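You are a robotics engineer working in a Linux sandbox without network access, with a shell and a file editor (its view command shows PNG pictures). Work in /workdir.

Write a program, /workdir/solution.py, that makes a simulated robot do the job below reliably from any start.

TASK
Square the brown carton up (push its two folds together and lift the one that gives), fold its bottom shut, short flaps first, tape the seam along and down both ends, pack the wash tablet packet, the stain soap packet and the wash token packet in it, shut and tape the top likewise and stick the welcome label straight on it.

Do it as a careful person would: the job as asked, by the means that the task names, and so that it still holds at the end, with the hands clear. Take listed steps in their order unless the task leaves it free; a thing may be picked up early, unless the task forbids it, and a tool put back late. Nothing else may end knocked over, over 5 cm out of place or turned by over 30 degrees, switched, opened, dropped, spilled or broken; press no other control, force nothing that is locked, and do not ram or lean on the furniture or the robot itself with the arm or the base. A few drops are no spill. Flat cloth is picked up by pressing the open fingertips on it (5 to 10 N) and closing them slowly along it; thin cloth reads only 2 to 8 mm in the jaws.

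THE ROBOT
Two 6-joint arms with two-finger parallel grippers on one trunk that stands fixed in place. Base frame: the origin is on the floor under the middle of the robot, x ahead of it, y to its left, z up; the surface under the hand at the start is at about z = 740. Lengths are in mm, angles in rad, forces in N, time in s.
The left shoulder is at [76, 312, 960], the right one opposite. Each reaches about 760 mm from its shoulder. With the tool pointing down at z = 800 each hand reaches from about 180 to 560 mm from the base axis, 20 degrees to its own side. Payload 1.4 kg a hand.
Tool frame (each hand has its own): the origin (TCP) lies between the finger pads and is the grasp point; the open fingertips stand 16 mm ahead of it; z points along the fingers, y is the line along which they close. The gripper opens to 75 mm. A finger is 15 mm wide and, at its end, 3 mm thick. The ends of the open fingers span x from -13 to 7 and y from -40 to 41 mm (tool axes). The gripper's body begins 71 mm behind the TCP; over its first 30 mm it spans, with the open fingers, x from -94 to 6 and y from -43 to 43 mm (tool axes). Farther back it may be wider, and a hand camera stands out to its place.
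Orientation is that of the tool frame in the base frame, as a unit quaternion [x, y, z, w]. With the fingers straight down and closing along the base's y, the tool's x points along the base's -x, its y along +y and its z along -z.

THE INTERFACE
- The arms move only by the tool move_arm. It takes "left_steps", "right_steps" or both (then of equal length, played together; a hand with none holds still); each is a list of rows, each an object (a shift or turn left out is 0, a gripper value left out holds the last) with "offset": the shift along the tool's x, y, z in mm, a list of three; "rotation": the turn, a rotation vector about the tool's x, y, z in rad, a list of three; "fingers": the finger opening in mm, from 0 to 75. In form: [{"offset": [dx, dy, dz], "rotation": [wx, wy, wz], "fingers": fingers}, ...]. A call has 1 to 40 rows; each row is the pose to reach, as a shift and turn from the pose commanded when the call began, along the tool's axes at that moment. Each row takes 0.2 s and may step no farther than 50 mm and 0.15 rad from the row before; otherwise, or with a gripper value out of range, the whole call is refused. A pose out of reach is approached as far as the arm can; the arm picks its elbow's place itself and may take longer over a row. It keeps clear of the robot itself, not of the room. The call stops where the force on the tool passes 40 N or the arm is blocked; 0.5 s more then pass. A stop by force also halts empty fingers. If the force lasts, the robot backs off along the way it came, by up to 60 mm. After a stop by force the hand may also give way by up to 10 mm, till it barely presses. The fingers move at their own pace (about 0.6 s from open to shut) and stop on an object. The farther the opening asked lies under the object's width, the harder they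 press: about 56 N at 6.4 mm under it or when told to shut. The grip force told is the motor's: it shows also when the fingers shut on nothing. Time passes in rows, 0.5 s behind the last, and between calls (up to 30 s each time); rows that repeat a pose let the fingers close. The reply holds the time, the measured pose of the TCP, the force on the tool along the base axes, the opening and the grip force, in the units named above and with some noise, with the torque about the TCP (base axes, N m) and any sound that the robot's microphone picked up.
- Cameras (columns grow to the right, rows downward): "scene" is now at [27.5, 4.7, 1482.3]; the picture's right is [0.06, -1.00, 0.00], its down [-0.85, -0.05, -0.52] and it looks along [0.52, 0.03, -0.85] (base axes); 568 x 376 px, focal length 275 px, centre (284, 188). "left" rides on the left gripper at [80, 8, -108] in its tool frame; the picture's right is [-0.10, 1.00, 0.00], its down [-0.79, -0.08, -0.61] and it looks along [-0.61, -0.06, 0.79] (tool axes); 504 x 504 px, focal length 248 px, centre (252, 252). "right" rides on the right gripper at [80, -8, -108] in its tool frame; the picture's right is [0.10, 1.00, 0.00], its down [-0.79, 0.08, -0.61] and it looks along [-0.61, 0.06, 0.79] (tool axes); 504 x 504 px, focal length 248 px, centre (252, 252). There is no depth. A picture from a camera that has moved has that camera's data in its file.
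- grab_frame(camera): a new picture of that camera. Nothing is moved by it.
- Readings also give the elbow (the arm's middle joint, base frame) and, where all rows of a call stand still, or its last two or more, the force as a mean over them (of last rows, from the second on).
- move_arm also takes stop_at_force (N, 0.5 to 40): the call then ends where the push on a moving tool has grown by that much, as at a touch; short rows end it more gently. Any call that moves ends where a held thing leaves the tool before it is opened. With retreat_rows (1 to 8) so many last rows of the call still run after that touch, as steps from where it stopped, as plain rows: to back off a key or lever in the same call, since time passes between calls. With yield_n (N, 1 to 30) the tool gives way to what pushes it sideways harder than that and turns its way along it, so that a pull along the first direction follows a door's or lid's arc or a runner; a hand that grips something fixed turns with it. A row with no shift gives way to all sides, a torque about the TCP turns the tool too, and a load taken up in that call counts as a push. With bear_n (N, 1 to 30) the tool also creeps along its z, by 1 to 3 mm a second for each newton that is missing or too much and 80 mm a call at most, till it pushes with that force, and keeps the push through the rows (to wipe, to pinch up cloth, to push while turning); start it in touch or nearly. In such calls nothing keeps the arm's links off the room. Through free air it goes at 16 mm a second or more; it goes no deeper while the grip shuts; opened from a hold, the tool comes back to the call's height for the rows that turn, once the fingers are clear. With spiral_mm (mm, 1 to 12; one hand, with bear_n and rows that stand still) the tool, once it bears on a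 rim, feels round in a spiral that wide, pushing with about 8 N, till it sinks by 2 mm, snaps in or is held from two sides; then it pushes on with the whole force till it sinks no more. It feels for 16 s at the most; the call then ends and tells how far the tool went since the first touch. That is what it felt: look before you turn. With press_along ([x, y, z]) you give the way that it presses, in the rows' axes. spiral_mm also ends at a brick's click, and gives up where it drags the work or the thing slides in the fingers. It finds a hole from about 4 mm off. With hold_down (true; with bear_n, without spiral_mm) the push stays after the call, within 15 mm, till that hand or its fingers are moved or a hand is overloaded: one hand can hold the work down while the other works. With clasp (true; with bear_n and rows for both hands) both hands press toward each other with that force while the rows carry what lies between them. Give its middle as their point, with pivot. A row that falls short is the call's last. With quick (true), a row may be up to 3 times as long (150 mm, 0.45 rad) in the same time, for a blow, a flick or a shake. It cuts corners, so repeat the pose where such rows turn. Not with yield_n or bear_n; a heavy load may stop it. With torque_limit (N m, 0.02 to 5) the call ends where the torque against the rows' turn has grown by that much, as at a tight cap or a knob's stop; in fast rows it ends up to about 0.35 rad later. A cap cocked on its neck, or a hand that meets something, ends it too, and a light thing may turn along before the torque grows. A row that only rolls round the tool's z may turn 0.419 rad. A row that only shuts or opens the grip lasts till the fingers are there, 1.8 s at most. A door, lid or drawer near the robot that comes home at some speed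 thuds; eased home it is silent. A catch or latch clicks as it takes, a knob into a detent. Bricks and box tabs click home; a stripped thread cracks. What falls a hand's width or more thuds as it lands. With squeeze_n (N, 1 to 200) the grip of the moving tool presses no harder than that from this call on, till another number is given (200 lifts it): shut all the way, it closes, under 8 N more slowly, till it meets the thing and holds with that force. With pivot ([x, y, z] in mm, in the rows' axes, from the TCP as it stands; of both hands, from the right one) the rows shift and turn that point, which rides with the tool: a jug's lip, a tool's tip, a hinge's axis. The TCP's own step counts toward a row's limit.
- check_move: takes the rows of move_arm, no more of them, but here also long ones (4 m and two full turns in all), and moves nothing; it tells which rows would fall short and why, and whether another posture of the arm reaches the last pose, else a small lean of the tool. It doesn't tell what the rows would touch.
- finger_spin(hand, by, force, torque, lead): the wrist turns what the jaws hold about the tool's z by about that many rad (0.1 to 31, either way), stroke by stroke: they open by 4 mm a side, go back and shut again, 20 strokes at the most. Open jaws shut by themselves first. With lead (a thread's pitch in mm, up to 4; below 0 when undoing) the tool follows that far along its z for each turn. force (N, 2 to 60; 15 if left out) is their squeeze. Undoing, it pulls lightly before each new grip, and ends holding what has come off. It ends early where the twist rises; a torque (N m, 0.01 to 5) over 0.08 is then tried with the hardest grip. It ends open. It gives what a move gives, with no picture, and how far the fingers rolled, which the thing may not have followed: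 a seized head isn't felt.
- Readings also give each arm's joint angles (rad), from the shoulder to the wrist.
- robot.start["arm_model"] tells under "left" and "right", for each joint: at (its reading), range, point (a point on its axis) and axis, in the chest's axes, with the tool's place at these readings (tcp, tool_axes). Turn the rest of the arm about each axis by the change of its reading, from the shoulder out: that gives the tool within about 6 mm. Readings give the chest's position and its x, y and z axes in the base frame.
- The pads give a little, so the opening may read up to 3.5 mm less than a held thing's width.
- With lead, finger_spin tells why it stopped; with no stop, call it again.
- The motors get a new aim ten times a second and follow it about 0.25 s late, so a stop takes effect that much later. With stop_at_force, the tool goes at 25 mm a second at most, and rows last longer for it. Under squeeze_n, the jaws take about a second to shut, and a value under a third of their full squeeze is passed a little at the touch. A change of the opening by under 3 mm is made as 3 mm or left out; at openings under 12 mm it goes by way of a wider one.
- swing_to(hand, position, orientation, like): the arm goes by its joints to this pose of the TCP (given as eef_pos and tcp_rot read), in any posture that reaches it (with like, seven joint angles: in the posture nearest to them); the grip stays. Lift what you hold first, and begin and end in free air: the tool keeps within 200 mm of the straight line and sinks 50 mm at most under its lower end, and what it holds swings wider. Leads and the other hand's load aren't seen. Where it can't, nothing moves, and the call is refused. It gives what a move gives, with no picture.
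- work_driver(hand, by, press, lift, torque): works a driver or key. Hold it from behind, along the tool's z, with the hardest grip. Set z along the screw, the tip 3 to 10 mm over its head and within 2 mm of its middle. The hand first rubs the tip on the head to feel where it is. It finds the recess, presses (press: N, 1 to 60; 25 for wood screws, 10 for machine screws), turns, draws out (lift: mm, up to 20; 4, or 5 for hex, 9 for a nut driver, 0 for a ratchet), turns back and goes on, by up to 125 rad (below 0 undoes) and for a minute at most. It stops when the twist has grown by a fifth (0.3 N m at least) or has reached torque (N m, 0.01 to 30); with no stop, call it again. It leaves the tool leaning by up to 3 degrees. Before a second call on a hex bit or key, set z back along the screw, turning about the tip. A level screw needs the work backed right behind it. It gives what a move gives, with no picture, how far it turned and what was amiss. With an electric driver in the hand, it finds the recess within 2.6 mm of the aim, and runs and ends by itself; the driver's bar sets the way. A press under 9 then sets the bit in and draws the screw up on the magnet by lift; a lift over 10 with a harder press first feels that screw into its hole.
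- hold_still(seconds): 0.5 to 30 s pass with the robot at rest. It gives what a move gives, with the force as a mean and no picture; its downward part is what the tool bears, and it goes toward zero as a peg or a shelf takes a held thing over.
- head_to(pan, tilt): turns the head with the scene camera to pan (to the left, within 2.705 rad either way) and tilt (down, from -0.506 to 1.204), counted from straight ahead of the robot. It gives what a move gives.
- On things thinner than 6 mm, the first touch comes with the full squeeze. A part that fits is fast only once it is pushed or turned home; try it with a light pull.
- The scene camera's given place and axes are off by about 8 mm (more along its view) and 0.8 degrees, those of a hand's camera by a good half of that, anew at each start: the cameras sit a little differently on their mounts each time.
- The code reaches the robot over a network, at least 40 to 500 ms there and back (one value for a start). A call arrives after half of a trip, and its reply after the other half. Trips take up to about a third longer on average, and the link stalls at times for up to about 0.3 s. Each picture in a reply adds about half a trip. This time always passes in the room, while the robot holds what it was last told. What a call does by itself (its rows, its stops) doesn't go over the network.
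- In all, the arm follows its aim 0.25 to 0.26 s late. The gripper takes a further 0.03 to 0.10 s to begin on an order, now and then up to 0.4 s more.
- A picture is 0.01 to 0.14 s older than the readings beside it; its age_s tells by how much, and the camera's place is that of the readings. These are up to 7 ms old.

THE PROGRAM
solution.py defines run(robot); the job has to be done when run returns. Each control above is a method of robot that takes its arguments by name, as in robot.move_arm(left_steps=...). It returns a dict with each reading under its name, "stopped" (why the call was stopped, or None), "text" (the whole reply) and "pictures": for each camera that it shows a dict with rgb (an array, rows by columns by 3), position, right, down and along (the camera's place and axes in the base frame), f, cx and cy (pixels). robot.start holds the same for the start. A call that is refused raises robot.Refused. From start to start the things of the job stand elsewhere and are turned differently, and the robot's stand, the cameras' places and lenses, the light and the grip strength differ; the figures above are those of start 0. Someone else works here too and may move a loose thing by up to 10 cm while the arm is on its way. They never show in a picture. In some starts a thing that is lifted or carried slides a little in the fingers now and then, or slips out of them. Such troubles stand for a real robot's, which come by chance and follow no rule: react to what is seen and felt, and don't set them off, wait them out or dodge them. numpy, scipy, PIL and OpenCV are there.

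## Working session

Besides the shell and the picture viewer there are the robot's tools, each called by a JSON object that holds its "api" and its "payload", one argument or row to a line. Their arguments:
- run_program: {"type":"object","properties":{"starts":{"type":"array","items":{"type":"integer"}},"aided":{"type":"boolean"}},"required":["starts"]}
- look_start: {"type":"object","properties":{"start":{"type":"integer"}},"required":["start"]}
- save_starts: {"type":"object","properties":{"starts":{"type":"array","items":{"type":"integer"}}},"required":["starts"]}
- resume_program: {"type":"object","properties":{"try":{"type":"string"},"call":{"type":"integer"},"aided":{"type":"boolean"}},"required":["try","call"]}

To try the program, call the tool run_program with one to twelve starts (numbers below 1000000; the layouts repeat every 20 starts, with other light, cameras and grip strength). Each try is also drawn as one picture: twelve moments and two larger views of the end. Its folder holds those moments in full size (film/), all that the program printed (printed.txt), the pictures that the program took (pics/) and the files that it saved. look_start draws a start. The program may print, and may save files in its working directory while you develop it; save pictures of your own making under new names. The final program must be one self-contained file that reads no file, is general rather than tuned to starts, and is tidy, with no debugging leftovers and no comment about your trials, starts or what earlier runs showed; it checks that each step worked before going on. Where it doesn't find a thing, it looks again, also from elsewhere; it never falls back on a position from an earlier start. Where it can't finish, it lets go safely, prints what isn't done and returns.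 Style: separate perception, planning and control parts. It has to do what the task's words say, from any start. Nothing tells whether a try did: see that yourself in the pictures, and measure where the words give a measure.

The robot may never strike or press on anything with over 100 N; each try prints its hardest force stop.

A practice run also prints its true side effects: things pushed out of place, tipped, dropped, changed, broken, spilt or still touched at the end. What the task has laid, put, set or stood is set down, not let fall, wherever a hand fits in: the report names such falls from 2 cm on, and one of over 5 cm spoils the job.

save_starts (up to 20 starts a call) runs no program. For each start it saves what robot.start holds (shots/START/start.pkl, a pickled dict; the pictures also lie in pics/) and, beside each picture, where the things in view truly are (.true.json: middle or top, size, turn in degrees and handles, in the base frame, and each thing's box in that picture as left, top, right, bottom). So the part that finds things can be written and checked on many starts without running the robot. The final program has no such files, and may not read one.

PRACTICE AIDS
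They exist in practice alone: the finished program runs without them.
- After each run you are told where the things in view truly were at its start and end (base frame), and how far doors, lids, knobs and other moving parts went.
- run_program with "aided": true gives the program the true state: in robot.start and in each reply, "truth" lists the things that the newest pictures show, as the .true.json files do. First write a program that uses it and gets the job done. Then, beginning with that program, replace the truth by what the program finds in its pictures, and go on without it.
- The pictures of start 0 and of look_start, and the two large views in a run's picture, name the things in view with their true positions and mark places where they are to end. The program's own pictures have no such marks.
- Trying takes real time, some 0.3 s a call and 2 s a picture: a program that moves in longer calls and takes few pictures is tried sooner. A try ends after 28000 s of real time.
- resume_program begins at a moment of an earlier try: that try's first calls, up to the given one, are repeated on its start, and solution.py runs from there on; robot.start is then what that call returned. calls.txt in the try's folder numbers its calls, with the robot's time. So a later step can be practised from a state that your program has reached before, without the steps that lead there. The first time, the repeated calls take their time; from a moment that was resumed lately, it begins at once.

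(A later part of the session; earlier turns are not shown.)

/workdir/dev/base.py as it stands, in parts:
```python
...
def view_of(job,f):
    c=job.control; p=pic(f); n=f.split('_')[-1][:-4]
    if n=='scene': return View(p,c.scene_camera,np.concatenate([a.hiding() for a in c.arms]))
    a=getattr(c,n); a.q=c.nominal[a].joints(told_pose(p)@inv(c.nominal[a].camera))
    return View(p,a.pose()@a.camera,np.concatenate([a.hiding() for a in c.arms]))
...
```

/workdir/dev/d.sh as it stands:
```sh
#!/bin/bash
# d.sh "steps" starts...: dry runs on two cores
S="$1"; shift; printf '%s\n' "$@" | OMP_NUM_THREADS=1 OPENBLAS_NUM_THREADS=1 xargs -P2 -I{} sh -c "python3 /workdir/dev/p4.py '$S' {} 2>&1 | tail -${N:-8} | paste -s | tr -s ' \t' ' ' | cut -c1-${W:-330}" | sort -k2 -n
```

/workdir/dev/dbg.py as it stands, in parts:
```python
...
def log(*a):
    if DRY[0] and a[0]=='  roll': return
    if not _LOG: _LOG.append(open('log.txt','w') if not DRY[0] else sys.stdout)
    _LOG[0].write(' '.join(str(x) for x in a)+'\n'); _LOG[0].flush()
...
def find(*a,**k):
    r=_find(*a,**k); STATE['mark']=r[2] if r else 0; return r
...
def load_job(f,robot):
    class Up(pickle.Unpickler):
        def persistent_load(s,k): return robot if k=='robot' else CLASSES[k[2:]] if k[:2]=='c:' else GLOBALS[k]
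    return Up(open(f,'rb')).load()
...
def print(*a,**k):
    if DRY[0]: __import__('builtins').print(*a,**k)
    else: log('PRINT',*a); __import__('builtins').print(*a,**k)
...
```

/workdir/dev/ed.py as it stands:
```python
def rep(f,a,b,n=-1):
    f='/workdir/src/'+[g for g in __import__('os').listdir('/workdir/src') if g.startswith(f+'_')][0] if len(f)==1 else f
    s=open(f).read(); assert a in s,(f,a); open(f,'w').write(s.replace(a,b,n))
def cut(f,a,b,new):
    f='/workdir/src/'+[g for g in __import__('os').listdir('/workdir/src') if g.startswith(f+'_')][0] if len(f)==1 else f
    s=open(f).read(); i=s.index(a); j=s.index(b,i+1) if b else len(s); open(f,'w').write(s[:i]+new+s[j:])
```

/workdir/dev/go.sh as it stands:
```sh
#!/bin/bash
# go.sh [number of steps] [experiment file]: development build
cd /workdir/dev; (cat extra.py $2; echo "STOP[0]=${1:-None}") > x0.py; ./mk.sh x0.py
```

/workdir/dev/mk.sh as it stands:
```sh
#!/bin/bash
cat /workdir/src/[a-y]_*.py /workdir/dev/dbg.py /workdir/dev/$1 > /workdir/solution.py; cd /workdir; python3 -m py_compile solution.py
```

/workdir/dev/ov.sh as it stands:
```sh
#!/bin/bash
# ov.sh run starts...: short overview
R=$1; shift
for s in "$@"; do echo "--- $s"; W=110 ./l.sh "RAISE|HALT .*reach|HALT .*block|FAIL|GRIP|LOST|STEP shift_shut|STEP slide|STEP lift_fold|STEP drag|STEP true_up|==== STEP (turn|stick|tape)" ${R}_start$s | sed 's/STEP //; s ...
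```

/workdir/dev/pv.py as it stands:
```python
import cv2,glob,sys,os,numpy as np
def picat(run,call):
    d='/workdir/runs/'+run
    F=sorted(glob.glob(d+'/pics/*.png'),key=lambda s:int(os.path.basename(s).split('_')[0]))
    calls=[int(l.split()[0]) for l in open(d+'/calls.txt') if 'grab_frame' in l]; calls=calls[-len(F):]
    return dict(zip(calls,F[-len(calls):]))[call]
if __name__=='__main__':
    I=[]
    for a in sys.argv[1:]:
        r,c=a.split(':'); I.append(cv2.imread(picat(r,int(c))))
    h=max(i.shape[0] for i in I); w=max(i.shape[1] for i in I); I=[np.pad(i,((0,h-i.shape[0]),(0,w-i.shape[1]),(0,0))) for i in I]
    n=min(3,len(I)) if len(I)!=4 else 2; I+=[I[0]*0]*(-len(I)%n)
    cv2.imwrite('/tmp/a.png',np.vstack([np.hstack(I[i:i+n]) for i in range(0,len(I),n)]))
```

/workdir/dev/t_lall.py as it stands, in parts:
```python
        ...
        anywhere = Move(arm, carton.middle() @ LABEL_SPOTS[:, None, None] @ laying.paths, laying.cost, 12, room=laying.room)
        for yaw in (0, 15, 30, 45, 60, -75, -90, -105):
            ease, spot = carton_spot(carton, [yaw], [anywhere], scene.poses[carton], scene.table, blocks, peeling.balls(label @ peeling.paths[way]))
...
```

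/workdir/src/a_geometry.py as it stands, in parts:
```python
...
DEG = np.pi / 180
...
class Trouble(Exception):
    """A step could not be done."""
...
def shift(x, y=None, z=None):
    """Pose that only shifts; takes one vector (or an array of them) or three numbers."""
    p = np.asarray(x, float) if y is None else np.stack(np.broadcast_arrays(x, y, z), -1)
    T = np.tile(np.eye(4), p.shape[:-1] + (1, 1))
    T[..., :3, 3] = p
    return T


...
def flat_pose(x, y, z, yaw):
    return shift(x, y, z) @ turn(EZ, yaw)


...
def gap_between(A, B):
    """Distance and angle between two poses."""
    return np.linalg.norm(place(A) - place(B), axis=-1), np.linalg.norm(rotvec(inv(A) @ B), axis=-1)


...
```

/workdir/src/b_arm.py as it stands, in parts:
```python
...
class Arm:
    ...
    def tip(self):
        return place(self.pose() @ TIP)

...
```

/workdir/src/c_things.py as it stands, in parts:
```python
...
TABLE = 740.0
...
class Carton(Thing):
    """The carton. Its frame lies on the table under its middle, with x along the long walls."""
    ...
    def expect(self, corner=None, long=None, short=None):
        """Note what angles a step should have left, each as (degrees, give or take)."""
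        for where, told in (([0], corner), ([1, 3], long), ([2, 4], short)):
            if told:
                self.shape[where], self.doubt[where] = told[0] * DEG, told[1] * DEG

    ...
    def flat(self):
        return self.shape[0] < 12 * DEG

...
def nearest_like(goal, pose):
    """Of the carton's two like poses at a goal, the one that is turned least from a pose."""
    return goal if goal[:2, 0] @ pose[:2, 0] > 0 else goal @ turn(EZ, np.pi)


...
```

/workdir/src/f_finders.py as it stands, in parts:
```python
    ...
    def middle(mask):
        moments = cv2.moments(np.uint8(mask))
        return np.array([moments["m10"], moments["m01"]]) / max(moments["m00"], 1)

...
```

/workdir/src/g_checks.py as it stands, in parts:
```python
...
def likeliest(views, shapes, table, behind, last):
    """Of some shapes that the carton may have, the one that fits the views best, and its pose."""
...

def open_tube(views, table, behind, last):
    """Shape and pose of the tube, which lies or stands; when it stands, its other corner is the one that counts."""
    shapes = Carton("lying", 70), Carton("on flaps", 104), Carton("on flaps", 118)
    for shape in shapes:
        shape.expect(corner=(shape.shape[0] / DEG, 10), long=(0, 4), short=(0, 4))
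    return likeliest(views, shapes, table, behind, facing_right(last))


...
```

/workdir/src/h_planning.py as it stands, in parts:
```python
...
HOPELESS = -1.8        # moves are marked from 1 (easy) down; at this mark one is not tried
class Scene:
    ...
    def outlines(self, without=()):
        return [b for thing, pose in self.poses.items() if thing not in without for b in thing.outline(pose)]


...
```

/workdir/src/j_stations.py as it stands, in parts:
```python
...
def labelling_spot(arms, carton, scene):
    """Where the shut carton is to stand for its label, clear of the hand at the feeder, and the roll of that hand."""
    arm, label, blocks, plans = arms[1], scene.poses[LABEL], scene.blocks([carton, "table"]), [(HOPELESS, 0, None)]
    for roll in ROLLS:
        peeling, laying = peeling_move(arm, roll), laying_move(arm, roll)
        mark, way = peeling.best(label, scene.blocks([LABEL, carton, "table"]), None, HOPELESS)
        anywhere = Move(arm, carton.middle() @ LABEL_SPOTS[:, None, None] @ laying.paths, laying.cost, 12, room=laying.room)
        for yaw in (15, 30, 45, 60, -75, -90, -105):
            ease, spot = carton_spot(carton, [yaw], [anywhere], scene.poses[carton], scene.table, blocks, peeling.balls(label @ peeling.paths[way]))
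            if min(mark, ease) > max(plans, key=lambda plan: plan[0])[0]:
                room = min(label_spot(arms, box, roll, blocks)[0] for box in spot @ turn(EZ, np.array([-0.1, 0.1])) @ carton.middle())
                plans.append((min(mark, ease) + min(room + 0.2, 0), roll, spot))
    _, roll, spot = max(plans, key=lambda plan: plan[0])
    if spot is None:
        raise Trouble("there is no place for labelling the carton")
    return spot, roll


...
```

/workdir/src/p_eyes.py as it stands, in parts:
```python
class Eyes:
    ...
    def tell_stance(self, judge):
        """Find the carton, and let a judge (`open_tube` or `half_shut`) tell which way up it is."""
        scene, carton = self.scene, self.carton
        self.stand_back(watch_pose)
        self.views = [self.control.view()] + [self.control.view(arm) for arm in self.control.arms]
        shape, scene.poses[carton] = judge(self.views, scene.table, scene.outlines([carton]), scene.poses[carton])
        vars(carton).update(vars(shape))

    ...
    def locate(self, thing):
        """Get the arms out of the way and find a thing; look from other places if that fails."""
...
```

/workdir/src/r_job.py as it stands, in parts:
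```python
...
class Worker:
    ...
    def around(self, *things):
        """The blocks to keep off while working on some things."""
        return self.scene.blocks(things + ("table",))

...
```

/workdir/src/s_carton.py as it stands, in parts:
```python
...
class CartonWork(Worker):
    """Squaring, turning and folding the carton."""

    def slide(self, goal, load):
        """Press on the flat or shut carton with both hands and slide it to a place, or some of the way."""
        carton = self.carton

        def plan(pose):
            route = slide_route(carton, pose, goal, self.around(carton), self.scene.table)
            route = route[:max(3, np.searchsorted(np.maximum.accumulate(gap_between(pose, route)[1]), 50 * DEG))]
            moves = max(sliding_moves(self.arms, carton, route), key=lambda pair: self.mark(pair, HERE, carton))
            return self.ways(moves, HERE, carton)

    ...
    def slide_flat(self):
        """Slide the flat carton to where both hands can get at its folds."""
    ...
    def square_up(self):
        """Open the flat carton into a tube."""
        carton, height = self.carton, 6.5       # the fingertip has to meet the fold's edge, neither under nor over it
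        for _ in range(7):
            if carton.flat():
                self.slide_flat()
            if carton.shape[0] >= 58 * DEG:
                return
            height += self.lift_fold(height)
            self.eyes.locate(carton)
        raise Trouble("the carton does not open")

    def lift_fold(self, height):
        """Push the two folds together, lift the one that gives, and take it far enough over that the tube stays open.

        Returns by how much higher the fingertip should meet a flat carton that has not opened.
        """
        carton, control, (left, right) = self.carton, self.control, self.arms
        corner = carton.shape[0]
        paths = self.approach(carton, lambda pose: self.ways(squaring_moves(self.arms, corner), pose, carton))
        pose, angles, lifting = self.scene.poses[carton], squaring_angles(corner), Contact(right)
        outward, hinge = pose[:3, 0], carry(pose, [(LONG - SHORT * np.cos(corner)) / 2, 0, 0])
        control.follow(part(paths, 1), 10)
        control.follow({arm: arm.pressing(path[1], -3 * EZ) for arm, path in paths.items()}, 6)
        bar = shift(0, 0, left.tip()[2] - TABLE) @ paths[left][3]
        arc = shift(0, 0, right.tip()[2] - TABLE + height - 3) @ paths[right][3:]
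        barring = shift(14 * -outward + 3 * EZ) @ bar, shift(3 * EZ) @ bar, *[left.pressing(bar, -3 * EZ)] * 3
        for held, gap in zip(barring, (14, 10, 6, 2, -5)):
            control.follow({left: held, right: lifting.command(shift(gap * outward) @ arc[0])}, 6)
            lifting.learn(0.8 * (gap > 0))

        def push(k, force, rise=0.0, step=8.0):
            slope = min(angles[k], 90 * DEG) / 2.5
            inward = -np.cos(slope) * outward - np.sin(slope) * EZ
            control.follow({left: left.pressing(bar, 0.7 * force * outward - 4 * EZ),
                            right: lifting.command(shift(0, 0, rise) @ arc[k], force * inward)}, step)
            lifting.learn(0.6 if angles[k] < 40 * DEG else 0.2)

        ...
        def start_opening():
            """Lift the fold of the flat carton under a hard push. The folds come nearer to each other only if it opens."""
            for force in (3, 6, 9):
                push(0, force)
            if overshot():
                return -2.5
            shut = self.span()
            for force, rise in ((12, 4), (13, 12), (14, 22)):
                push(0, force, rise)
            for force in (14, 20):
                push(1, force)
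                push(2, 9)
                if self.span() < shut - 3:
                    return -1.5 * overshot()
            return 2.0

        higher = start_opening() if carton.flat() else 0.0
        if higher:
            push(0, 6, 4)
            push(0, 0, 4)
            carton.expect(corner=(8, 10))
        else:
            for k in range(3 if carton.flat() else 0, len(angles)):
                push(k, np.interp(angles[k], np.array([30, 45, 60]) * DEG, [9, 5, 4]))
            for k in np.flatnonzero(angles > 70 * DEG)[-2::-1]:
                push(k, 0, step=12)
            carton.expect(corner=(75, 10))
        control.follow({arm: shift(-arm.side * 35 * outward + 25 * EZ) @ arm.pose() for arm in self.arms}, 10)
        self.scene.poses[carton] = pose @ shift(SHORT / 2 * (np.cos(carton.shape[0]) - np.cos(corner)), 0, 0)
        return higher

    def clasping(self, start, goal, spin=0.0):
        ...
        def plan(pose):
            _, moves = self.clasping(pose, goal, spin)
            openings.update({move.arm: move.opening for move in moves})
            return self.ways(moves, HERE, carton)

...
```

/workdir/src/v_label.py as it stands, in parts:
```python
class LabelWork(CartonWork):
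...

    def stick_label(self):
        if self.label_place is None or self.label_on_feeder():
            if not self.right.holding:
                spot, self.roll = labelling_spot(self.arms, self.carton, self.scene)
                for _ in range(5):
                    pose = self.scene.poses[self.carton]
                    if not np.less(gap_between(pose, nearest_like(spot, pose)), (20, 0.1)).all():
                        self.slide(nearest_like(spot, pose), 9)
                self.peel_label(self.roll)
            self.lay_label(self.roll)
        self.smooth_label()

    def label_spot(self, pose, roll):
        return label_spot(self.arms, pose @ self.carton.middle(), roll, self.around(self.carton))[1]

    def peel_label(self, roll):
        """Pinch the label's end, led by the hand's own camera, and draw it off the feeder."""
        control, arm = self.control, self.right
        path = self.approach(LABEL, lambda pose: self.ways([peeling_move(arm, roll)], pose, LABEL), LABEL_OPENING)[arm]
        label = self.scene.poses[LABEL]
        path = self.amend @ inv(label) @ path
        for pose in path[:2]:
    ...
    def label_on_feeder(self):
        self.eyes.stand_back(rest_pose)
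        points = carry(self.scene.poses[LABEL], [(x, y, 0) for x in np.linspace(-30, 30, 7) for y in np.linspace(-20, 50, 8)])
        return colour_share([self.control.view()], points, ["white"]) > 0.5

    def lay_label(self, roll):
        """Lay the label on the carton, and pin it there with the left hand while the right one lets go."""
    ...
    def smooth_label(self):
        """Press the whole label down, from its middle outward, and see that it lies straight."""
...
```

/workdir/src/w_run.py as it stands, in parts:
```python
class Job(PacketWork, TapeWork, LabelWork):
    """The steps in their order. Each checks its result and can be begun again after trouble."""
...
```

```bash
cd /workdir/dev; python3 - <<'E'
from ed import *
rep('g','''def open_tube(views''','''def flat_or_open(views, table, behind, last):
    """Shape and pose of the lying carton after a try at opening it."""
    shapes = Carton("lying", 4), Carton("lying", 50), Carton("lying", 75)
    for shape in shapes:
        shape.expect(corner=(shape.shape[0] / DEG, 4 if shape.flat() else 10))
    return likeliest(views, shapes, table, behind, last)


def open_tube(views''')
rep('p','''let a judge (`open_tube` or `half_shut`) tell which way up it is."""''','''let a judge (such as `half_shut`) tell its shape and which way up it is."""''')
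rep('s','''        carton, height = self.carton, 6.5       # the fingertip has to meet the fold's edge, neither under nor over it
        for _ in range(7):
            if carton.flat():
                self.slide_flat()
            if carton.shape[0] >= 58 * DEG:
                return
            height += self.lift_fold(height)
            self.eyes.locate(carton)
        raise''','''        for _ in range(7):
            if self.carton.flat():
                self.slide_flat()
            if self.carton.shape[0] >= 58 * DEG:
                return
            self.lift_fold()
            self.eyes.tell_stance(flat_or_open)
        raise''')
rep('s','''    def lift_fold(self, height):
        """Push the two folds together, lift the one that gives, and take it far enough over that the tube stays open.

        Returns by how much higher the fingertip should meet a flat carton that has not opened.
        """
''','''    def lift_fold(self):
        """Push the two folds together, lift the one that gives, and take it far enough over that the tube stays open."""
''')
rep('s',"right.tip()[2] - TABLE + height - 3)","right.tip()[2] - TABLE + self.fold_height - 3)")
rep('s','''            """Lift the fold of the flat carton under a hard push. The folds come nearer to each other only if it opens."""
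''','''            """Lift the fold of the flat carton under a hard push; the folds come nearer to each other only if it opens.

            Returns by how much higher the fingertip should meet the fold if it does not.
            """
''')
rep('s','''            push(0, 0, 4)
            carton.expect(corner=(8, 10))
''','''            push(0, 0, 4)
            carton.expect(corner=(4, 4))
            self.fold_height = np.clip(self.fold_height + higher, 1, 11)
''')
rep('s','''np.cos(corner)), 0, 0)
        return higher
''','''np.cos(corner)), 0, 0)
''')
rep('s','''    """Squaring, turning and folding the carton."""
''','''    """Squaring, turning and folding the carton."""
    fold_height = 5.8       # over the table: the fingertip has to meet the fold's edge, neither under nor over it
''')
E
cat > t_fo.py <<'E'
from base import *
from pv import picat
import re,time
for run in sys.argv[1:]:
    d='/workdir/runs/'+run; log=open(d+'/log.txt').read()
    job=load_job(glob.glob(d+'/ck_3-square*')[0],None)[0]; c=job.carton
    for p in log.split('STEP lift_fold')[1:]:
        p=re.split(r'\nSTEP |\nCK ',p)[0]
        S=re.findall(r'SEE #(\d+) carton',p)
        if len(S)<2: continue
        n=int(S[1]); b=re.findall(r'box \[([^\]]*)\].*? W(\d+)',p)[-1]; x,y,a=map(float,b[0].split())
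        V=[view_of(job,picat(run,k)) for k in (n-1,n-2,n-3)][::-1] if 'scene' in picat(run,n-3) else [view_of(job,picat(run,k)) for k in (n,n-1,n-2)][::-1]
        for off in (-55,0,55):
            last=flat_pose(x,y,TABLE,a*DEG)@shift(off,0,0); t=time.time(); M=[]
            for cc in (4,50,75):
                s=Carton('lying',cc); s.expect(corner=(cc,4 if cc<10 else 10)); f=find(V,s,job.scene.table,job.scene.outlines([c]),last)
                M.append('%.2f(%d,%d)'%(f[2],cc+f[1][0]/DEG,np.hypot(f[0][0,3]-x,f[0][1,3]-y)) if f else '-')
            print(run,n,'W',b[1],off,M,'%.1f'%(time.time()-t))
E
python3 t_fo.py 109_start45 109_start37 109_start43 107_start32 2>&1 | tail -30
```

```text
Traceback (most recent call last):
  File "/workdir/dev/t_fo.py", line 12, in <module>
    V=[view_of(job,picat(run,k)) for k in (n-1,n-2,n-3)][::-1] if 'scene' in picat(run,n-3) else [view_of(job,picat(run,k)) for k in (n,n-1,n-2)][::-1]
                                                                             ~~~~~^^^^^^^^^
  File "/workdir/dev/pv.py", line 6, in picat
    return dict(zip(calls,F[-len(calls):]))[call]
           ~~~~~~~~~~~~~~~~~~~~~~~~~~~~~~~~^^^^^^
KeyError: 127
```

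```bash
cd /workdir/dev; grep -n "fold_height\|flat_or_open" ../src/*.py | cut -c1-120; python3 - <<'E'
s=open('t_fo.py').read()
a=s.index("        V=[view_of"); b=s.index("        for off")
s=s[:a]+"        V=[view_of(job,picat(run,k)) for k in (n,n-1,n-2)][::-1]\n"+s[b:]
open('t_fo.py','w').write(s)
E
python3 t_fo.py 109_start45 109_start37 109_start43 107_start32 2>&1 | tail -30
```

```text
../src/g_checks.py:28:def flat_or_open(views, table, behind, last):
../src/s_carton.py:6:    fold_height = 5.8       # over the table: the fingertip has to meet the fold's edge, neither un
../src/s_carton.py:42:            self.eyes.tell_stance(flat_or_open)
../src/s_carton.py:55:        arc = shift(0, 0, right.tip()[2] - TABLE + self.fold_height - 3) @ paths[right][3:]
../src/s_carton.py:95:            self.fold_height = np.clip(self.fold_height + higher, 1, 11)
109_start45 130 W 2 -55 ['1.87(1,8)', '-', '-'] 4.2
109_start45 130 W 2 0 ['1.90(1,7)', '-', '-'] 4.0
109_start45 130 W 2 55 ['1.90(1,8)', '-', '-'] 4.0
109_start45 197 W 2 -55 ['1.89(2,8)', '-', '-'] 3.7
109_start45 197 W 2 0 ['1.91(2,7)', '-', '-'] 3.7
109_start45 197 W 2 55 ['1.91(2,8)', '-', '-'] 3.7
109_start37 148 W 2 -55 ['1.93(1,5)', '1.44(29,13)', '-'] 3.7
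109_start37 148 W 2 0 ['1.93(1,5)', '1.43(29,13)', '-'] 3.8
109_start37 148 W 2 55 ['1.93(1,5)', '1.44(29,13)', '-'] 3.9
109_start37 186 W 78 -55 ['-', '1.84(76,8)', '1.83(76,8)'] 4.0
109_start37 186 W 78 0 ['-', '1.83(76,8)', '1.84(76,8)'] 4.0
109_start37 186 W 78 55 ['-', '1.84(76,8)', '1.76(78,7)'] 4.0
109_start43 129 W 70 -55 ['-', '1.80(71,17)', '1.79(71,17)'] 3.9
109_start43 129 W 70 0 ['-', '1.80(71,17)', '1.79(71,17)'] 3.8
109_start43 129 W 70 55 ['-', '1.80(71,17)', '1.80(71,17)'] 4.1
107_start32 116 W 2 -55 ['1.93(1,2)', '1.42(29,32)', '-'] 4.1
107_start32 116 W 2 0 ['1.92(1,2)', '1.47(29,12)', '-'] 3.6
107_start32 116 W 2 55 ['1.92(1,2)', '1.42(29,32)', '-'] 3.5
107_start32 183 W 70 -55 ['-', '1.78(68,2)', '1.79(68,2)'] 3.3
107_start32 183 W 70 0 ['-', '1.80(68,2)', '1.79(68,2)'] 3.7
107_start32 183 W 70 55 ['-', '1.77(70,3)', '1.76(70,3)'] 4.0
```

```bash
cd /workdir/dev; python3 - <<'E'
from ed import *
cut('g','def flat_or_open','def open_tube','''def flat_or_open(views, table, behind, last):
    """Shape and pose of the lying carton after a try at opening it. If it has hardly opened, it is as flat as it was."""
    shapes = Carton("lying", 6), Carton("lying", 50), Carton("lying", 75)
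    for shape in shapes:
        shape.expect(corner=(shape.shape[0] / DEG, 6 if shape.flat() else 10))
    shape, pose = likeliest(views, shapes, table, behind, last)
    return Carton() if shape.shape[0] < 6 * DEG else shape, pose


''')
rep('s','''            carton.expect(corner=(4, 4))
''','')
E
sed -i 's/for cc in (4,50,75)/for cc in (6,50,75)/; s/4 if cc<10/6 if cc<10/; s/for off in (-55,0,55)/for off in (55,)/' t_fo.py; python3 t_fo.py 109_start45 109_start37 107_start32 107_start37 105_start23 2>&1 | tail -30; ./go.sh;  N=3 W=300 ./d.sh 20 8 10 2>&1 | tail
```

```text
109_start45 130 W 2 55 ['1.90(1,7)', '-', '-'] 3.9
109_start45 197 W 2 55 ['1.91(2,8)', '-', '-'] 3.6
109_start37 148 W 2 55 ['1.93(1,5)', '1.44(29,13)', '-'] 3.9
109_start37 186 W 78 55 ['-', '1.84(76,8)', '1.76(78,7)'] 4.0
107_start32 116 W 2 55 ['1.92(1,2)', '1.42(29,32)', '-'] 3.9
107_start32 183 W 70 55 ['-', '1.77(70,3)', '1.76(70,3)'] 4.0
107_start37 150 W 2 55 ['1.92(1,5)', '1.44(29,12)', '-'] 3.7
107_start37 190 W 2 55 ['1.92(1,4)', '1.41(28,11)', '-'] 3.8
107_start37 230 W 2 55 ['1.92(1,4)', '1.39(28,12)', '-'] 3.9
107_start37 279 W 78 55 ['1.36(0,52)', '1.78(77,7)', '1.78(77,7)'] 3.5
105_start23 140 W 2 55 ['1.95(2,11)', '-', '-'] 3.4
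105_start23 164 W 2 55 ['1.95(2,10)', '-', '-'] 3.6
105_start23 213 W 79 55 ['-', '-', '1.88(79,12)'] 3.5
 ~~~~^^ File "<string>", line 2258, in square_up TypeError: lf() missing 1 required positional argument: 'h'
 ~~~~^^ File "<string>", line 2258, in square_up TypeError: lf() missing 1 required positional argument: 'h'
```

```bash
cd /workdir/dev; grep -n "def lf" -A6 *.py | head -20; sed -n 145,175p dbg.py; cat p4.py
```

```text
p4.py:18:def lf(s,h):
p4.py-19-    sp=np.linalg.norm; _lf(s,h)
p4.py-20-    s.carton.expect(corner=(76,10)); return 0
p4.py-21-Job.lift_fold=lf
p4.py-22-def job_of(st):
p4.py-23-    J=Job(Spy(Fake(shot(st)))); S=J.scene; t=tdict(lay.truth(st).values())
p4.py-24-    for f in glob.glob('/workdir/dev/k/known%d.pkl'%st): t={**pickle.load(open(f,'rb')),**t}
    if DRY[0]: __import__('builtins').print(*a,**k)
    else: log('PRINT',*a); __import__('builtins').print(*a,**k)
def _stepped(name,ck):
    f=getattr(Job,name)
    def g(s,*a):
        if not DRY[0]: log('STEP',name,*[getattr(x,'name','') for x in a])
        r=f(s,*a)
        if ck: checkpoint(s,name)
        return r
    setattr(Job,name,g)
def checkpoint(job,name):
    if not DRY[0]: job.control.note(job.control.robot.hold_still(seconds=.5)); v=job.eyes.views; job.eyes.views=[]; save_job(job,name); job.eyes.views=v
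for n in 'slide_flat true_up fold_short_flaps fold_long_flap fetch_gun turn_by_flap shift_shut peel_label'.split(): _stepped(n,1)
for n in 'lift_fold tip_up clasp park drag_packet carry_low hold_flaps_down lay_strip put_back lower_in lay_label smooth_label recover'.split(): _stepped(n,0)
_gg=Eyes.gauge_grip
def _g(s,arm):
    g=arm.grip; _gg(s,arm); e=inv(g)@arm.grip
    if not DRY[0]: log('GRIP',place(e),'%.1f'%(rotvec(e)[1]/DEG),'tilt %.1f'%(np.arccos((arm.pose()@inv(arm.grip))[2,2])/DEG),'true',s.control.robot.recent.get('red tape gun',{}).get('tilt'))
Eyes.gauge_grip=_g
_ts=Eyes.tell_stance
def _t2(s,j):
    _ts(s,j)
    if not DRY[0]:
        T=carton_from_truth(s.control.robot.fresh())[0]; log('STANCE',s.carton.stance,(s.carton.shape/DEG).round(),xyy(s.scene.poses[s.carton]),T is not None and (place(T),T[2,2].round(2)))
Eyes.tell_stance=_t2
_roll=Stroke.roll
def _r(s,along,up,slope,push=(0,0),**k):
    n=len(s.control.sounds)
    try: _roll(s,along,up,slope,push,**k)
    finally: log('  roll',s.at(),np.round((along,up,slope)),push,s.control.sounds[n:])
Stroke.roll=_r
exec(open('/workdir/dev/base.py').read())
import lay
_take=Worker.take
def _t(s,arm,thing,pose):
    w=thing.width; thing.width=0
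    try: _take(s,arm,thing,pose)
    finally: thing.width=w; s.control.robot._r.w[arm.name]=w; arm.width=w
Worker.take=_t; Arm.sag=lambda s,q:0; Contact.command=lambda s,g,f=None:g; Contact.learn=lambda s,g=0:0
Arm.pressing=lambda s,T,f,at=None:T
Stroke.heard=lambda s,k:0 if k=='snap' else CALLS[0]
short_flaps_in=shows_inside=lambda *a:True; long_flap_fold=lambda *a:46*DEG; sighted=lambda *a:None; colour_share=lambda *a:0; gone=lambda *a:False
open_tube=lambda v,t,b,last:(Carton("on flaps",104),last); Eyes.note_grip=Eyes.gauge_grip=lambda *a:0; seam_taped=lambda *a:sys._getframe(1).f_code.co_name!='turn_over'; find=lambda v,t,tb,b,last:(last,0,2)
_cl=Job.clasp; FL=[0]
def cl(s,goal,spin=0.): _cl(s,goal,spin); FL[0]|=spin>0
Job.clasp=cl; half_shut=lambda v,t,b,last:(Carton('on bottom',90) if FL[0] else Carton('on flaps',90,90),last)
seen_grip=lambda v,t,h,g:g
_lf=Job.lift_fold
def lf(s,h):
    sp=np.linalg.norm; _lf(s,h)
    s.carton.expect(corner=(76,10)); return 0
Job.lift_fold=lf
def job_of(st):
    J=Job(Spy(Fake(shot(st)))); S=J.scene; t=tdict(lay.truth(st).values())
    for f in glob.glob('/workdir/dev/k/known%d.pkl'%st): t={**pickle.load(open(f,'rb')),**t}
    f=sorted(glob.glob(f'/workdir/runs/*_start{st}/ck_survey*.pkl')+glob.glob(f'/workdir/runs/*_start{st}/ck_1-find*.pkl'))
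    if f:
        O=load_job(f[-1],None)[0]; S.table=O.scene.table; S.poses={(J.carton if isinstance(k,Carton) else k):v for k,v in O.scene.poses.items()}
    else:
        V,t=pickle.load(open(f'/workdir/dev/k/v{st}.pkl','rb')); S.table=find_table(V['scene'][0])
        S.poses=true_things(t); S.poses[J.carton]=moved_to(true_pose(t['carton']),carry(true_pose(t['carton']),[75,0,-2]))
    S.unseen=S.sides(S.table[:,1].min(),S.table[:,1].max())
    if S.poses[LABEL][0,1]<0: S.poses[LABEL]=S.poses[LABEL]@turn(EZ,np.pi)
    J.eyes.update=lambda *a:True; J.control.view=lambda a=None:None
    return J
if __name__=='__main__':
  for st in map(int,sys.argv[2:]):
    J=job_of(st); print('\n==',st,end=' '); J.eyes.stand_back(rest_pose,OPEN)
    for name,step in J.steps()[1:int(sys.argv[1])]:
        t0=time.time()
        try: step()
        except Trouble as e:
            import traceback; print('  FAIL',name,e,'<'.join(f.name for f in traceback.extract_tb(e.__traceback__)[::-1] if f.name!='g')); break
        if time.time()-t0>15: print('  ',name,'%.0fs'%(time.time()-t0))
        if name=='tape the bottom': print('   gun',*[xyy(T) for T in J.taken_from[GUN]])
        if name=='make room': print('  ',*[xyy(J.scene.poses[p]) for p in PACKETS])
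    print('   calls',CALLS[0]); CALLS[0]=0
```

```bash
cd /workdir/dev; python3 - <<'E'
s=open('p4.py').read()
a=s.index('_lf=Job.lift_fold'); b=s.index('def job_of')
s=s[:a]+"flat_or_open=lambda v,t,b,last:(Carton('lying',76),last)\n"+s[b:]
open('p4.py','w').write(s)
s=open('dbg.py').read()
s=s.replace("'lift_fold tip_up","'slide lift_fold tip_up")
open('dbg.py','w').write(s)
s=open('ov.sh').read().replace('STEP slide|','STEP slide |')
open('ov.sh','w').write(s)
E
./go.sh;  N=3 W=300 ./d.sh 20 8 10 2>&1 | tail; grep -n "^CK" ../runs/109_start41/log.txt | tail -9
```

```text
== 8 [500 380 152] [339 360 92] [400 440 145] gun [ 502 -384 -4] [ 470 -475 -124] calls 433
== 10 [540 320 81] [440 380 103] [360 320 60] gun [ 501 -535 -4] [ 470 -550 41] calls 449
1068:CK fetch_gun 631
1230:CK 12-tape 712
1249:CK 13-put 728
1279:CK shift_shut 745
1281:CK shift_shut 746
1283:CK shift_shut 747
1285:CK shift_shut 748
1287:CK shift_shut 749
1307:CK peel_label 770
```

```bash
cd /workdir/dev; python3 - <<'E'
from ed import *
rep('j','''        for yaw in (15, 30, 45, 60, -75, -90, -105):''','''        for yaw in (0, 15, 30, 45, 60, -75, -90, -105):''')
rep('j','''            if min(mark, ease) > max(plans, key=lambda plan: plan[0])[0]:
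''','''            both = (3 * min(mark, ease) + ease) / 4
            if both > max(plans, key=lambda plan: plan[0])[0]:
''')
rep('j',"plans.append((min(mark, ease) + min(room + 0.2, 0), roll, spot))","plans.append((both + min(room + 0.2, 0), roll, spot))")
cut('v','    def stick_label','    def label_spot','''    def stick_label(self):
        if self.label_place is None or self.label_on_feeder():
            if not self.right.holding:
                self.place_for_label()
                self.peel_label(self.roll)
            self.lay_label(self.roll)
        self.smooth_label()

    def place_for_label(self):
        """Slide the carton to where a hand that has peeled the label off can lay it on."""
        carton, poses = self.carton, self.scene.poses
        spot, self.roll = labelling_spot(self.arms, carton, self.scene)
        for _ in range(5):
            goal = nearest_like(spot, poses[carton])
            if np.less(gap_between(poses[carton], goal), (20, 0.1)).all():
                break
            self.slide(goal, 9)
        if label_spot(self.arms, poses[carton] @ carton.middle(), self.roll, self.around(carton))[0] <= HOPELESS:
            raise Trouble("the carton is not where the label can be laid on it")

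''')
E
./go.sh;  N=3 W=300 ./d.sh 20 11 12 2>&1 | tail
```

```text
 [457 404 89] [341 422 142] [240 380 116] gun [ 433 -402 7] [ 470 -425 52] calls 427
 [380 420 154] [500 420 119] [260 420 138] gun [ 494 -508 1] [ 495 -500 46] calls 445
```

{"api": "run_program", "payload": {
  "starts": [41,45,42,44,46,47],
  "aided": true
}}

```text
start 41: the program ran to its end; ended at 1313 s after 811 calls; force stops 0; side effects: none; picture: runs/110_start41/film.png
truly, at the start (base frame, mm): brown carton middle [287.0, 55.0, 742.0], turned -76.0 degrees; wash tablet packet middle [471.0, 342.0, 758.0], turned 126.0 degrees; brown carton inside top [244.0, 44.0, 818.0], turned -76.0 degrees; stain soap packet middle [250.0, 331.0, 755.0], turned -26.0 degrees; wash token packet middle [440.0, 140.0, 755.0], turned 70.0 degrees; welcome label middle [464.0, -340.0, 815.0], turned -85.0 degrees; brown carton back wall middle [324.0, -90.0, 751.0], turned to 178.0 degrees (shut 90.0, open 0.0); brown carton back bottom flap middle [238.0, -112.0, 751.0], turned to 0.0 degrees (shut 90.0, open 0.0); brown carton front bottom flap middle [201.0, 33.0, 742.0], turned to 0.0 degrees (shut 90.0, open 0.0); brown carton left wall middle [278.0, 89.0, 748.0], turned to 2.0 degrees (shut 90.0, open 0.0); brown carton back top flap middle [410.0, -68.0, 751.0], turned to 0.0 degrees (shut 90.0, open 0.0); brown carton left bottom flap middle [196.0, 68.0, 748.0], turned to 0.0 degrees (shut 90.0, open 0.0); brown carton front top flap middle [373.0, 77.0, 742.0], turned to 0.0 degrees (shut 90.0, open 0.0); brown carton left top flap middle [360.0, 110.0, 748.0], turned to 0.0 degrees (shut 90.0, open 0.0); label feeder middle [490.0, -338.0, 777.0], turned -85.0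 degrees; leaflet middle [664.0, 40.0, 873.0], turned -94.0 degrees
truly, at the end (base frame, mm): brown carton middle [345.0, 126.0, 792.0], turned 26.0 degrees; welcome label middle [394.0, 24.0, 845.0], turned -64.0 degrees; label feeder middle [490.0, -338.0, 777.0], turned -85.0 degrees; red tape gun middle [434.0, -517.0, 769.0], turned -6.0 degrees; brown carton front top flap middle [362.0, 92.0, 843.0], turned to 90.4 degrees (shut 90.0, open 0.0); brown carton right top flap middle [449.0, 89.0, 837.0], turned to 92.6 degrees (shut 90.0, open 0.0)
truly, parts that move: brown carton back wall turns from 90 (shut) to 0 (open) degrees: 178 at the start, 45 to 178 on the way, 92.6 at the end; brown carton back bottom flap turns from 90 (shut) to 0 (open) degrees: 0 at the start, -3.9 to 90.5 on the way, 90 at the end; brown carton front bottom flap turns from 90 (shut) to 0 (open) degrees: 0 at the start, -0.3 to 90.4 on the way, 90 at the end; brown carton left wall turns from 90 (shut) to 0 (open) degrees: 2 at the start, 2 to 135 on the way, 87.4 at the end; brown carton back top flap turns from 90 (shut) to 0 (open) degrees: 0 at the start, -2.7 to 90.4 on the way, 90.2 at the end; brown carton left bottom flap turns from 90 (shut) to 0 (open) degrees: 0 at the start, -0.1 to 165.4 on the way, 89.9 at the end; brown carton front top flap turns from 90 (shut) to 0 (open) degrees: 0 at the start, -2.5 to 90.5 on the way, 90.4 at the end; brown carton left top flap turns from 90 (shut) to 0 (open) degrees: 0 at the start, 0 to 166.9 on the way, 95.9 at the end
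Done.

start 45: the program ran to its end; ended at 1544 s after 897 calls; force stops 0; side effects: none; picture: runs/110_start45/film.png
truly, at the start (base frame, mm): brown carton middle [345.0, 70.0, 742.0], turned -90.0 degrees; wash tablet packet middle [429.0, 314.0, 758.0], turned -83.0 degrees; brown carton inside top [300.0, 70.0, 818.0], turned -90.0 degrees; stain soap packet middle [321.0, 269.0, 755.0], turned 101.0 degrees; wash token packet middle [545.0, 335.0, 755.0], turned 8.0 degrees; welcome label middle [440.0, -285.0, 815.0], turned -90.0 degrees; brown carton back bottom flap middle [256.0, -80.0, 751.0], turned to 0.0 degrees (shut 90.0, open 0.0); brown carton back wall middle [345.0, -80.0, 751.0], turned to 178.0 degrees (shut 90.0, open 0.0); brown carton front bottom flap middle [256.0, 70.0, 742.0], turned to 0.0 degrees (shut 90.0, open 0.0); brown carton left bottom flap middle [260.0, 105.0, 748.0], turned to 0.0 degrees (shut 90.0, open 0.0); brown carton left wall middle [345.0, 105.0, 748.0], turned to 2.0 degrees (shut 90.0, open 0.0); brown carton back top flap middle [434.0, -80.0, 751.0], turned to 0.0 degrees (shut 90.0, open 0.0); brown carton front top flap middle [434.0, 70.0, 742.0], turned to 0.0 degrees (shut 90.0, open 0.0); brown carton left top flap middle [430.0, 105.0, 748.0], turned to 0.0 degrees (shut 90.0, open 0.0); label feeder middle [466.0, -285.0, 777.0], turned -90.0 degrees; leaflet middle [684.0, 50.0, 873.0], turned -90.0 degrees
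truly, at the end (base frame, mm): brown carton middle [389.0, 148.0, 792.0], turned 10.0 degrees; welcome label middle [394.0, 109.0, 845.0], turned -80.0 degrees; red tape gun middle [354.0, -437.0, 769.0], turned -1.0 degrees; label feeder middle [466.0, -285.0, 777.0], turned -90.0 degrees; brown carton front top flap middle [396.0, 110.0, 843.0], turned to 90.5 degrees (shut 90.0, open 0.0)
truly, parts that move: brown carton back bottom flap turns from 90 (shut) to 0 (open) degrees: 0 at the start, -3.2 to 90.4 on the way, 90 at the end; brown carton back wall turns from 90 (shut) to 0 (open) degrees: 178 at the start, 45 to 178 on the way, 92.6 at the end; brown carton front bottom flap turns from 90 (shut) to 0 (open) degrees: 0 at the start, 0 to 90.4 on the way, 90 at the end; brown carton left bottom flap turns from 90 (shut) to 0 (open) degrees: 0 at the start, 0 to 169.2 on the way, 89.7 at the end; brown carton left wall turns from 90 (shut) to 0 (open) degrees: 2 at the start, 2 to 135 on the way, 87.4 at the end; brown carton back top flap turns from 90 (shut) to 0 (open) degrees: 0 at the start, -2.6 to 90.5 on the way, 90.3 at the end; brown carton front top flap turns from 90 (shut) to 0 (open) degrees: 0 at the start, -2.4 to 90.5 on the way, 90.5 at the end; brown carton left top flap turns from 90 (shut) to 0 (open) degrees: 0 at the start, 0 to 165.9 on the way, 97.7 at the end
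Trouble (tape the top): the tape gun has slid in the fingers.
Done.

start 42: the program ran to its end; ended at 1329 s after 765 calls; force stops 0; side effects: none; picture: runs/110_start42/film.png
truly, at the start (base frame, mm): brown carton middle [334.0, 103.0, 742.0], turned -88.0 degrees; wash tablet packet middle [406.0, 318.0, 758.0], turned 73.0 degrees; brown carton inside top [289.0, 102.0, 818.0], turned -88.0 degrees; stain soap packet middle [351.0, 425.0, 755.0], turned -156.0 degrees; wash token packet middle [246.0, 266.0, 755.0], turned -65.0 degrees; welcome label middle [516.0, -228.0, 815.0], turned -92.0 degrees; brown carton back bottom flap middle [249.0, -49.0, 751.0], turned to 0.0 degrees (shut 90.0, open 0.0); brown carton back wall middle [338.0, -47.0, 751.0], turned to 178.0 degrees (shut 90.0, open 0.0); brown carton front bottom flap middle [245.0, 101.0, 742.0], turned to 0.0 degrees (shut 90.0, open 0.0); brown carton left bottom flap middle [248.0, 136.0, 748.0], turned to 0.0 degrees (shut 90.0, open 0.0); brown carton back top flap middle [427.0, -44.0, 751.0], turned to 0.0 degrees (shut 90.0, open 0.0); brown carton left wall middle [333.0, 138.0, 748.0], turned to 2.0 degrees (shut 90.0, open 0.0); brown carton front top flap middle [422.0, 106.0, 742.0], turned to 0.0 degrees (shut 90.0, open 0.0); brown carton left top flap middle [417.0, 141.0, 748.0], turned to 0.0 degrees (shut 90.0, open 0.0); label feeder middle [542.0, -229.0, 777.0], turned -92.0 degrees; leaflet middle [645.0, 157.0, 873.0], turned -80.0 degrees
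truly, at the end (base frame, mm): welcome label middle [402.0, 67.0, 845.0], turned -91.0 degrees; red tape gun middle [473.0, -408.0, 769.0], turned -3.0 degrees; label feeder middle [542.0, -229.0, 777.0], turned -92.0 degrees; brown carton back top flap middle [401.0, 70.0, 843.0], turned to 90.4 degrees (shut 90.0, open 0.0); brown carton back wall middle [402.0, 108.0, 792.0], turned to 92.6 degrees (shut 90.0, open 0.0)
truly, parts that move: brown carton back bottom flap turns from 90 (shut) to 0 (open) degrees: 0 at the start, -3.6 to 90.4 on the way, 90 at the end; brown carton back wall turns from 90 (shut) to 0 (open) degrees: 178 at the start, 45 to 178 on the way, 92.6 at the end; brown carton front bottom flap turns from 90 (shut) to 0 (open) degrees: 0 at the start, 0 to 90.4 on the way, 90 at the end; brown carton left bottom flap turns from 90 (shut) to 0 (open) degrees: 0 at the start, -0.8 to 164.4 on the way, 89.7 at the end; brown carton back top flap turns from 90 (shut) to 0 (open) degrees: 0 at the start, -2.4 to 90.5 on the way, 90.4 at the end; brown carton left wall turns from 90 (shut) to 0 (open) degrees: 2 at the start, 2 to 135 on the way, 87.4 at the end; brown carton front top flap turns from 90 (shut) to 0 (open) degrees: 0 at the start, -2 to 90.4 on the way, 90.3 at the end; brown carton left top flap turns from 90 (shut) to 0 (open) degrees: 0 at the start, 0 to 165.2 on the way, 93.7 at the end
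Done.

start 44: the program ran to its end; ended at 1439 s after 768 calls; force stops 0; side effects: none; picture: runs/110_start44/film.png
truly, at the start (base frame, mm): brown carton middle [322.0, -10.0, 742.0], turned -108.0 degrees; wash tablet packet middle [298.0, 231.0, 758.0], turned -72.0 degrees; brown carton inside top [280.0, 4.0, 818.0], turned -108.0 degrees; stain soap packet middle [359.0, 350.0, 755.0], turned 21.0 degrees; wash token packet middle [541.0, 126.0, 755.0], turned -7.0 degrees; welcome label middle [517.0, -298.0, 815.0], turned -104.0 degrees; brown carton back wall middle [276.0, -153.0, 751.0], turned to 178.0 degrees (shut 90.0, open 0.0); brown carton left bottom flap middle [252.0, 50.0, 748.0], turned to 0.0 degrees (shut 90.0, open 0.0); brown carton back bottom flap middle [191.0, -125.0, 751.0], turned to 0.0 degrees (shut 90.0, open 0.0); brown carton left wall middle [333.0, 23.0, 748.0], turned to 2.0 degrees (shut 90.0, open 0.0); brown carton front bottom flap middle [238.0, 17.0, 742.0], turned to 0.0 degrees (shut 90.0, open 0.0); brown carton back top flap middle [360.0, -180.0, 751.0], turned to 0.0 degrees (shut 90.0, open 0.0); brown carton front top flap middle [407.0, -38.0, 742.0], turned to 0.0 degrees (shut 90.0, open 0.0); brown carton left top flap middle [414.0, -3.0, 748.0], turned to 0.0 degrees (shut 90.0, open 0.0); leaflet middle [711.0, 16.0, 873.0], turned -89.0 degrees; label feeder middle [542.0, -305.0, 777.0], turned -104.0 degrees
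truly, at the end (base frame, mm): brown carton middle [460.0, 16.0, 792.0], turned -170.0 degrees; welcome label middle [436.0, 126.0, 845.0], turned -81.0 degrees; red tape gun middle [346.0, -518.0, 769.0], turned 3.0 degrees; label feeder middle [542.0, -305.0, 777.0], turned -104.0 degrees; brown carton back top flap middle [434.0, 128.0, 843.0], turned to 90.5 degrees (shut 90.0, open 0.0); brown carton back wall middle [427.0, 166.0, 792.0], turned to 92.6 degrees (shut 90.0, open 0.0); brown carton right top flap middle [370.0, 80.0, 834.0], turned to 97.7 degrees (shut 90.0, open 0.0)
truly, parts that move: brown carton back wall turns from 90 (shut) to 0 (open) degrees: 178 at the start, 45 to 178 on the way, 92.6 at the end; brown carton left bottom flap turns from 90 (shut) to 0 (open) degrees: 0 at the start, -0.3 to 167.2 on the way, 89.7 at the end; brown carton back bottom flap turns from 90 (shut) to 0 (open) degrees: 0 at the start, -4.1 to 90.5 on the way, 90 at the end; brown carton left wall turns from 90 (shut) to 0 (open) degrees: 2 at the start, 2 to 135 on the way, 87.4 at the end; brown carton front bottom flap turns from 90 (shut) to 0 (open) degrees: 0 at the start, 0 to 90.5 on the way, 90 at the end; brown carton back top flap turns from 90 (shut) to 0 (open) degrees: 0 at the start, -2.6 to 90.5 on the way, 90.5 at the end; brown carton front top flap turns from 90 (shut) to 0 (open) degrees: 0 at the start, -2.5 to 90.4 on the way, 90.2 at the end; brown carton left top flap turns from 90 (shut) to 0 (open) degrees: 0 at the start, 0 to 166.7 on the way, 94 at the end
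Done.

start 46: the program ran to its end; ended at 1424 s after 790 calls; force stops 0; side effects: none; picture: runs/110_start46/film.png
truly, at the start (base frame, mm): brown carton middle [282.0, 65.0, 742.0], turned -63.0 degrees; wash tablet packet middle [458.0, 297.0, 758.0], turned -94.0 degrees; brown carton inside top [242.0, 45.0, 818.0], turned -63.0 degrees; stain soap packet middle [273.0, 295.0, 755.0], turned -131.0 degrees; wash token packet middle [517.0, 146.0, 755.0], turned -36.0 degrees; welcome label middle [402.0, -262.0, 815.0], turned -114.0 degrees; brown carton left top flap middle [342.0, 135.0, 748.0], turned to 0.0 degrees (shut 90.0, open 0.0); brown carton left wall middle [266.0, 97.0, 748.0], turned to 2.0 degrees (shut 90.0, open 0.0); brown carton back bottom flap middle [270.0, -108.0, 751.0], turned to 0.0 degrees (shut 90.0, open 0.0); brown carton front top flap middle [361.0, 105.0, 742.0], turned to 0.0 degrees (shut 90.0, open 0.0); brown carton back wall middle [349.0, -69.0, 751.0], turned to 178.0 degrees (shut 90.0, open 0.0); brown carton front bottom flap middle [202.0, 25.0, 742.0], turned to 0.0 degrees (shut 90.0, open 0.0); brown carton left bottom flap middle [190.0, 59.0, 748.0], turned to 0.0 degrees (shut 90.0, open 0.0); brown carton back top flap middle [428.0, -29.0, 751.0], turned to 0.0 degrees (shut 90.0, open 0.0); label feeder middle [426.0, -272.0, 777.0], turned -114.0 degrees
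truly, at the end (base frame, mm): brown carton middle [364.0, 201.0, 792.0], turned 12.0 degrees; welcome label middle [372.0, 162.0, 845.0], turned -79.0 degrees; red tape gun middle [413.0, -443.0, 769.0], turned 0.0 degrees; label feeder middle [426.0, -272.0, 777.0], turned -114.0 degrees; brown carton front top flap middle [372.0, 164.0, 843.0], turned to 90.4 degrees (shut 90.0, open 0.0); brown carton left top flap middle [311.0, 113.0, 835.0], turned to 95.6 degrees (shut 90.0, open 0.0); brown carton back top flap middle [394.0, 90.0, 843.0], turned to 90.2 degrees (shut 90.0, open 0.0); brown carton right wall middle [492.0, 151.0, 792.0], turned to 87.4 degrees (shut 90.0, open 0.0)
truly, parts that move: brown carton left top flap turns from 90 (shut) to 0 (open) degrees: 0 at the start, 0 to 166.2 on the way, 95.6 at the end; brown carton left wall turns from 90 (shut) to 0 (open) degrees: 2 at the start, 2 to 135 on the way, 87.4 at the end; brown carton back bottom flap turns from 90 (shut) to 0 (open) degrees: 0 at the start, -1.7 to 90.5 on the way, 90 at the end; brown carton front top flap turns from 90 (shut) to 0 (open) degrees: 0 at the start, -2.7 to 90.5 on the way, 90.4 at the end; brown carton back wall turns from 90 (shut) to 0 (open) degrees: 178 at the start, 45 to 178 on the way, 92.6 at the end; brown carton front bottom flap turns from 90 (shut) to 0 (open) degrees: 0 at the start, 0 to 90.5 on the way, 90 at the end; brown carton left bottom flap turns from 90 (shut) to 0 (open) degrees: 0 at the start, -0.6 to 167.7 on the way, 89.9 at the end; brown carton back top flap turns from 90 (shut) to 0 (open) degrees: 0 at the start, -2.6 to 90.4 on the way, 90.2 at the end
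Done.

start 47: the program ran to its end; ended at 348 s after 181 calls; force stops 0; side effects: none; picture: runs/110_start47/film.png
truly, at the start (base frame, mm): brown carton middle [390.0, 8.0, 742.0], turned -74.0 degrees; wash tablet packet middle [590.0, 48.0, 758.0], turned -78.0 degrees; brown carton inside top [347.0, -4.0, 818.0], turned -74.0 degrees; stain soap packet middle [366.0, 242.0, 755.0], turned -95.0 degrees; wash token packet middle [494.0, 202.0, 755.0], turned 11.0 degrees; welcome label middle [596.0, -309.0, 815.0], turned -103.0 degrees; brown carton front bottom flap middle [305.0, -16.0, 742.0], turned to 0.0 degrees (shut 90.0, open 0.0); brown carton back bottom flap middle [346.0, -161.0, 751.0], turned to 0.0 degrees (shut 90.0, open 0.0); brown carton left bottom flap middle [299.0, 18.0, 748.0], turned to 0.0 degrees (shut 90.0, open 0.0); brown carton back wall middle [431.0, -136.0, 751.0], turned to 178.0 degrees (shut 90.0, open 0.0); brown carton left wall middle [381.0, 42.0, 748.0], turned to 2.0 degrees (shut 90.0, open 0.0); brown carton left top flap middle [462.0, 65.0, 748.0], turned to 0.0 degrees (shut 90.0, open 0.0); brown carton front top flap middle [476.0, 32.0, 742.0], turned to 0.0 degrees (shut 90.0, open 0.0); brown carton back top flap middle [517.0, -112.0, 751.0], turned to 0.0 degrees (shut 90.0, open 0.0)
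truly, at the end (base frame, mm): brown carton middle [390.0, 8.0, 742.0], turned -74.0 degrees; wash tablet packet middle [590.0, 48.0, 758.0], turned -78.0 degrees; brown carton inside top [347.0, -4.0, 818.0], turned -74.0 degrees; stain soap packet middle [366.0, 242.0, 755.0], turned -95.0 degrees; wash token packet middle [494.0, 202.0, 755.0], turned 11.0 degrees; welcome label middle [596.0, -309.0, 815.0], turned -103.0 degrees; red tape gun middle [456.0, -511.0, 769.0], turned 3.0 degrees; label feeder middle [622.0, -315.0, 777.0], turned -103.0 degrees
truly, parts that move: brown carton front bottom flap turns from 90 (shut) to 0 (open) degrees: 0 at the start, 0 to 0 on the way, 0 at the end; brown carton back bottom flap turns from 90 (shut) to 0 (open) degrees: 0 at the start, 0 to 0 on the way, 0 at the end; brown carton left bottom flap turns from 90 (shut) to 0 (open) degrees: 0 at the start, 0 to 0 on the way, 0 at the end; brown carton back wall turns from 90 (shut) to 0 (open) degrees: 178 at the start, 178 to 178 on the way, 178 at the end; brown carton left wall turns from 90 (shut) to 0 (open) degrees: 2 at the start, 2 to 2 on the way, 2 at the end; brown carton left top flap turns from 90 (shut) to 0 (open) degrees: 0 at the start, 0 to 0 on the way, 0 at the end; brown carton front top flap turns from 90 (shut) to 0 (open) degrees: 0 at the start, 0 to 0 on the way, 0 at the end; brown carton back top flap turns from 90 (shut) to 0 (open) degrees: 0 at the start, 0 to 0 on the way, 0 at the end
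Trouble (find the things): the tape gun is not to be found.
Trouble (find the things): the tape gun is not to be found.
Trouble (find the things): the tape gun is not to be found.
Trouble (find the things): the tape gun is not to be found.
Not done: find the things
```

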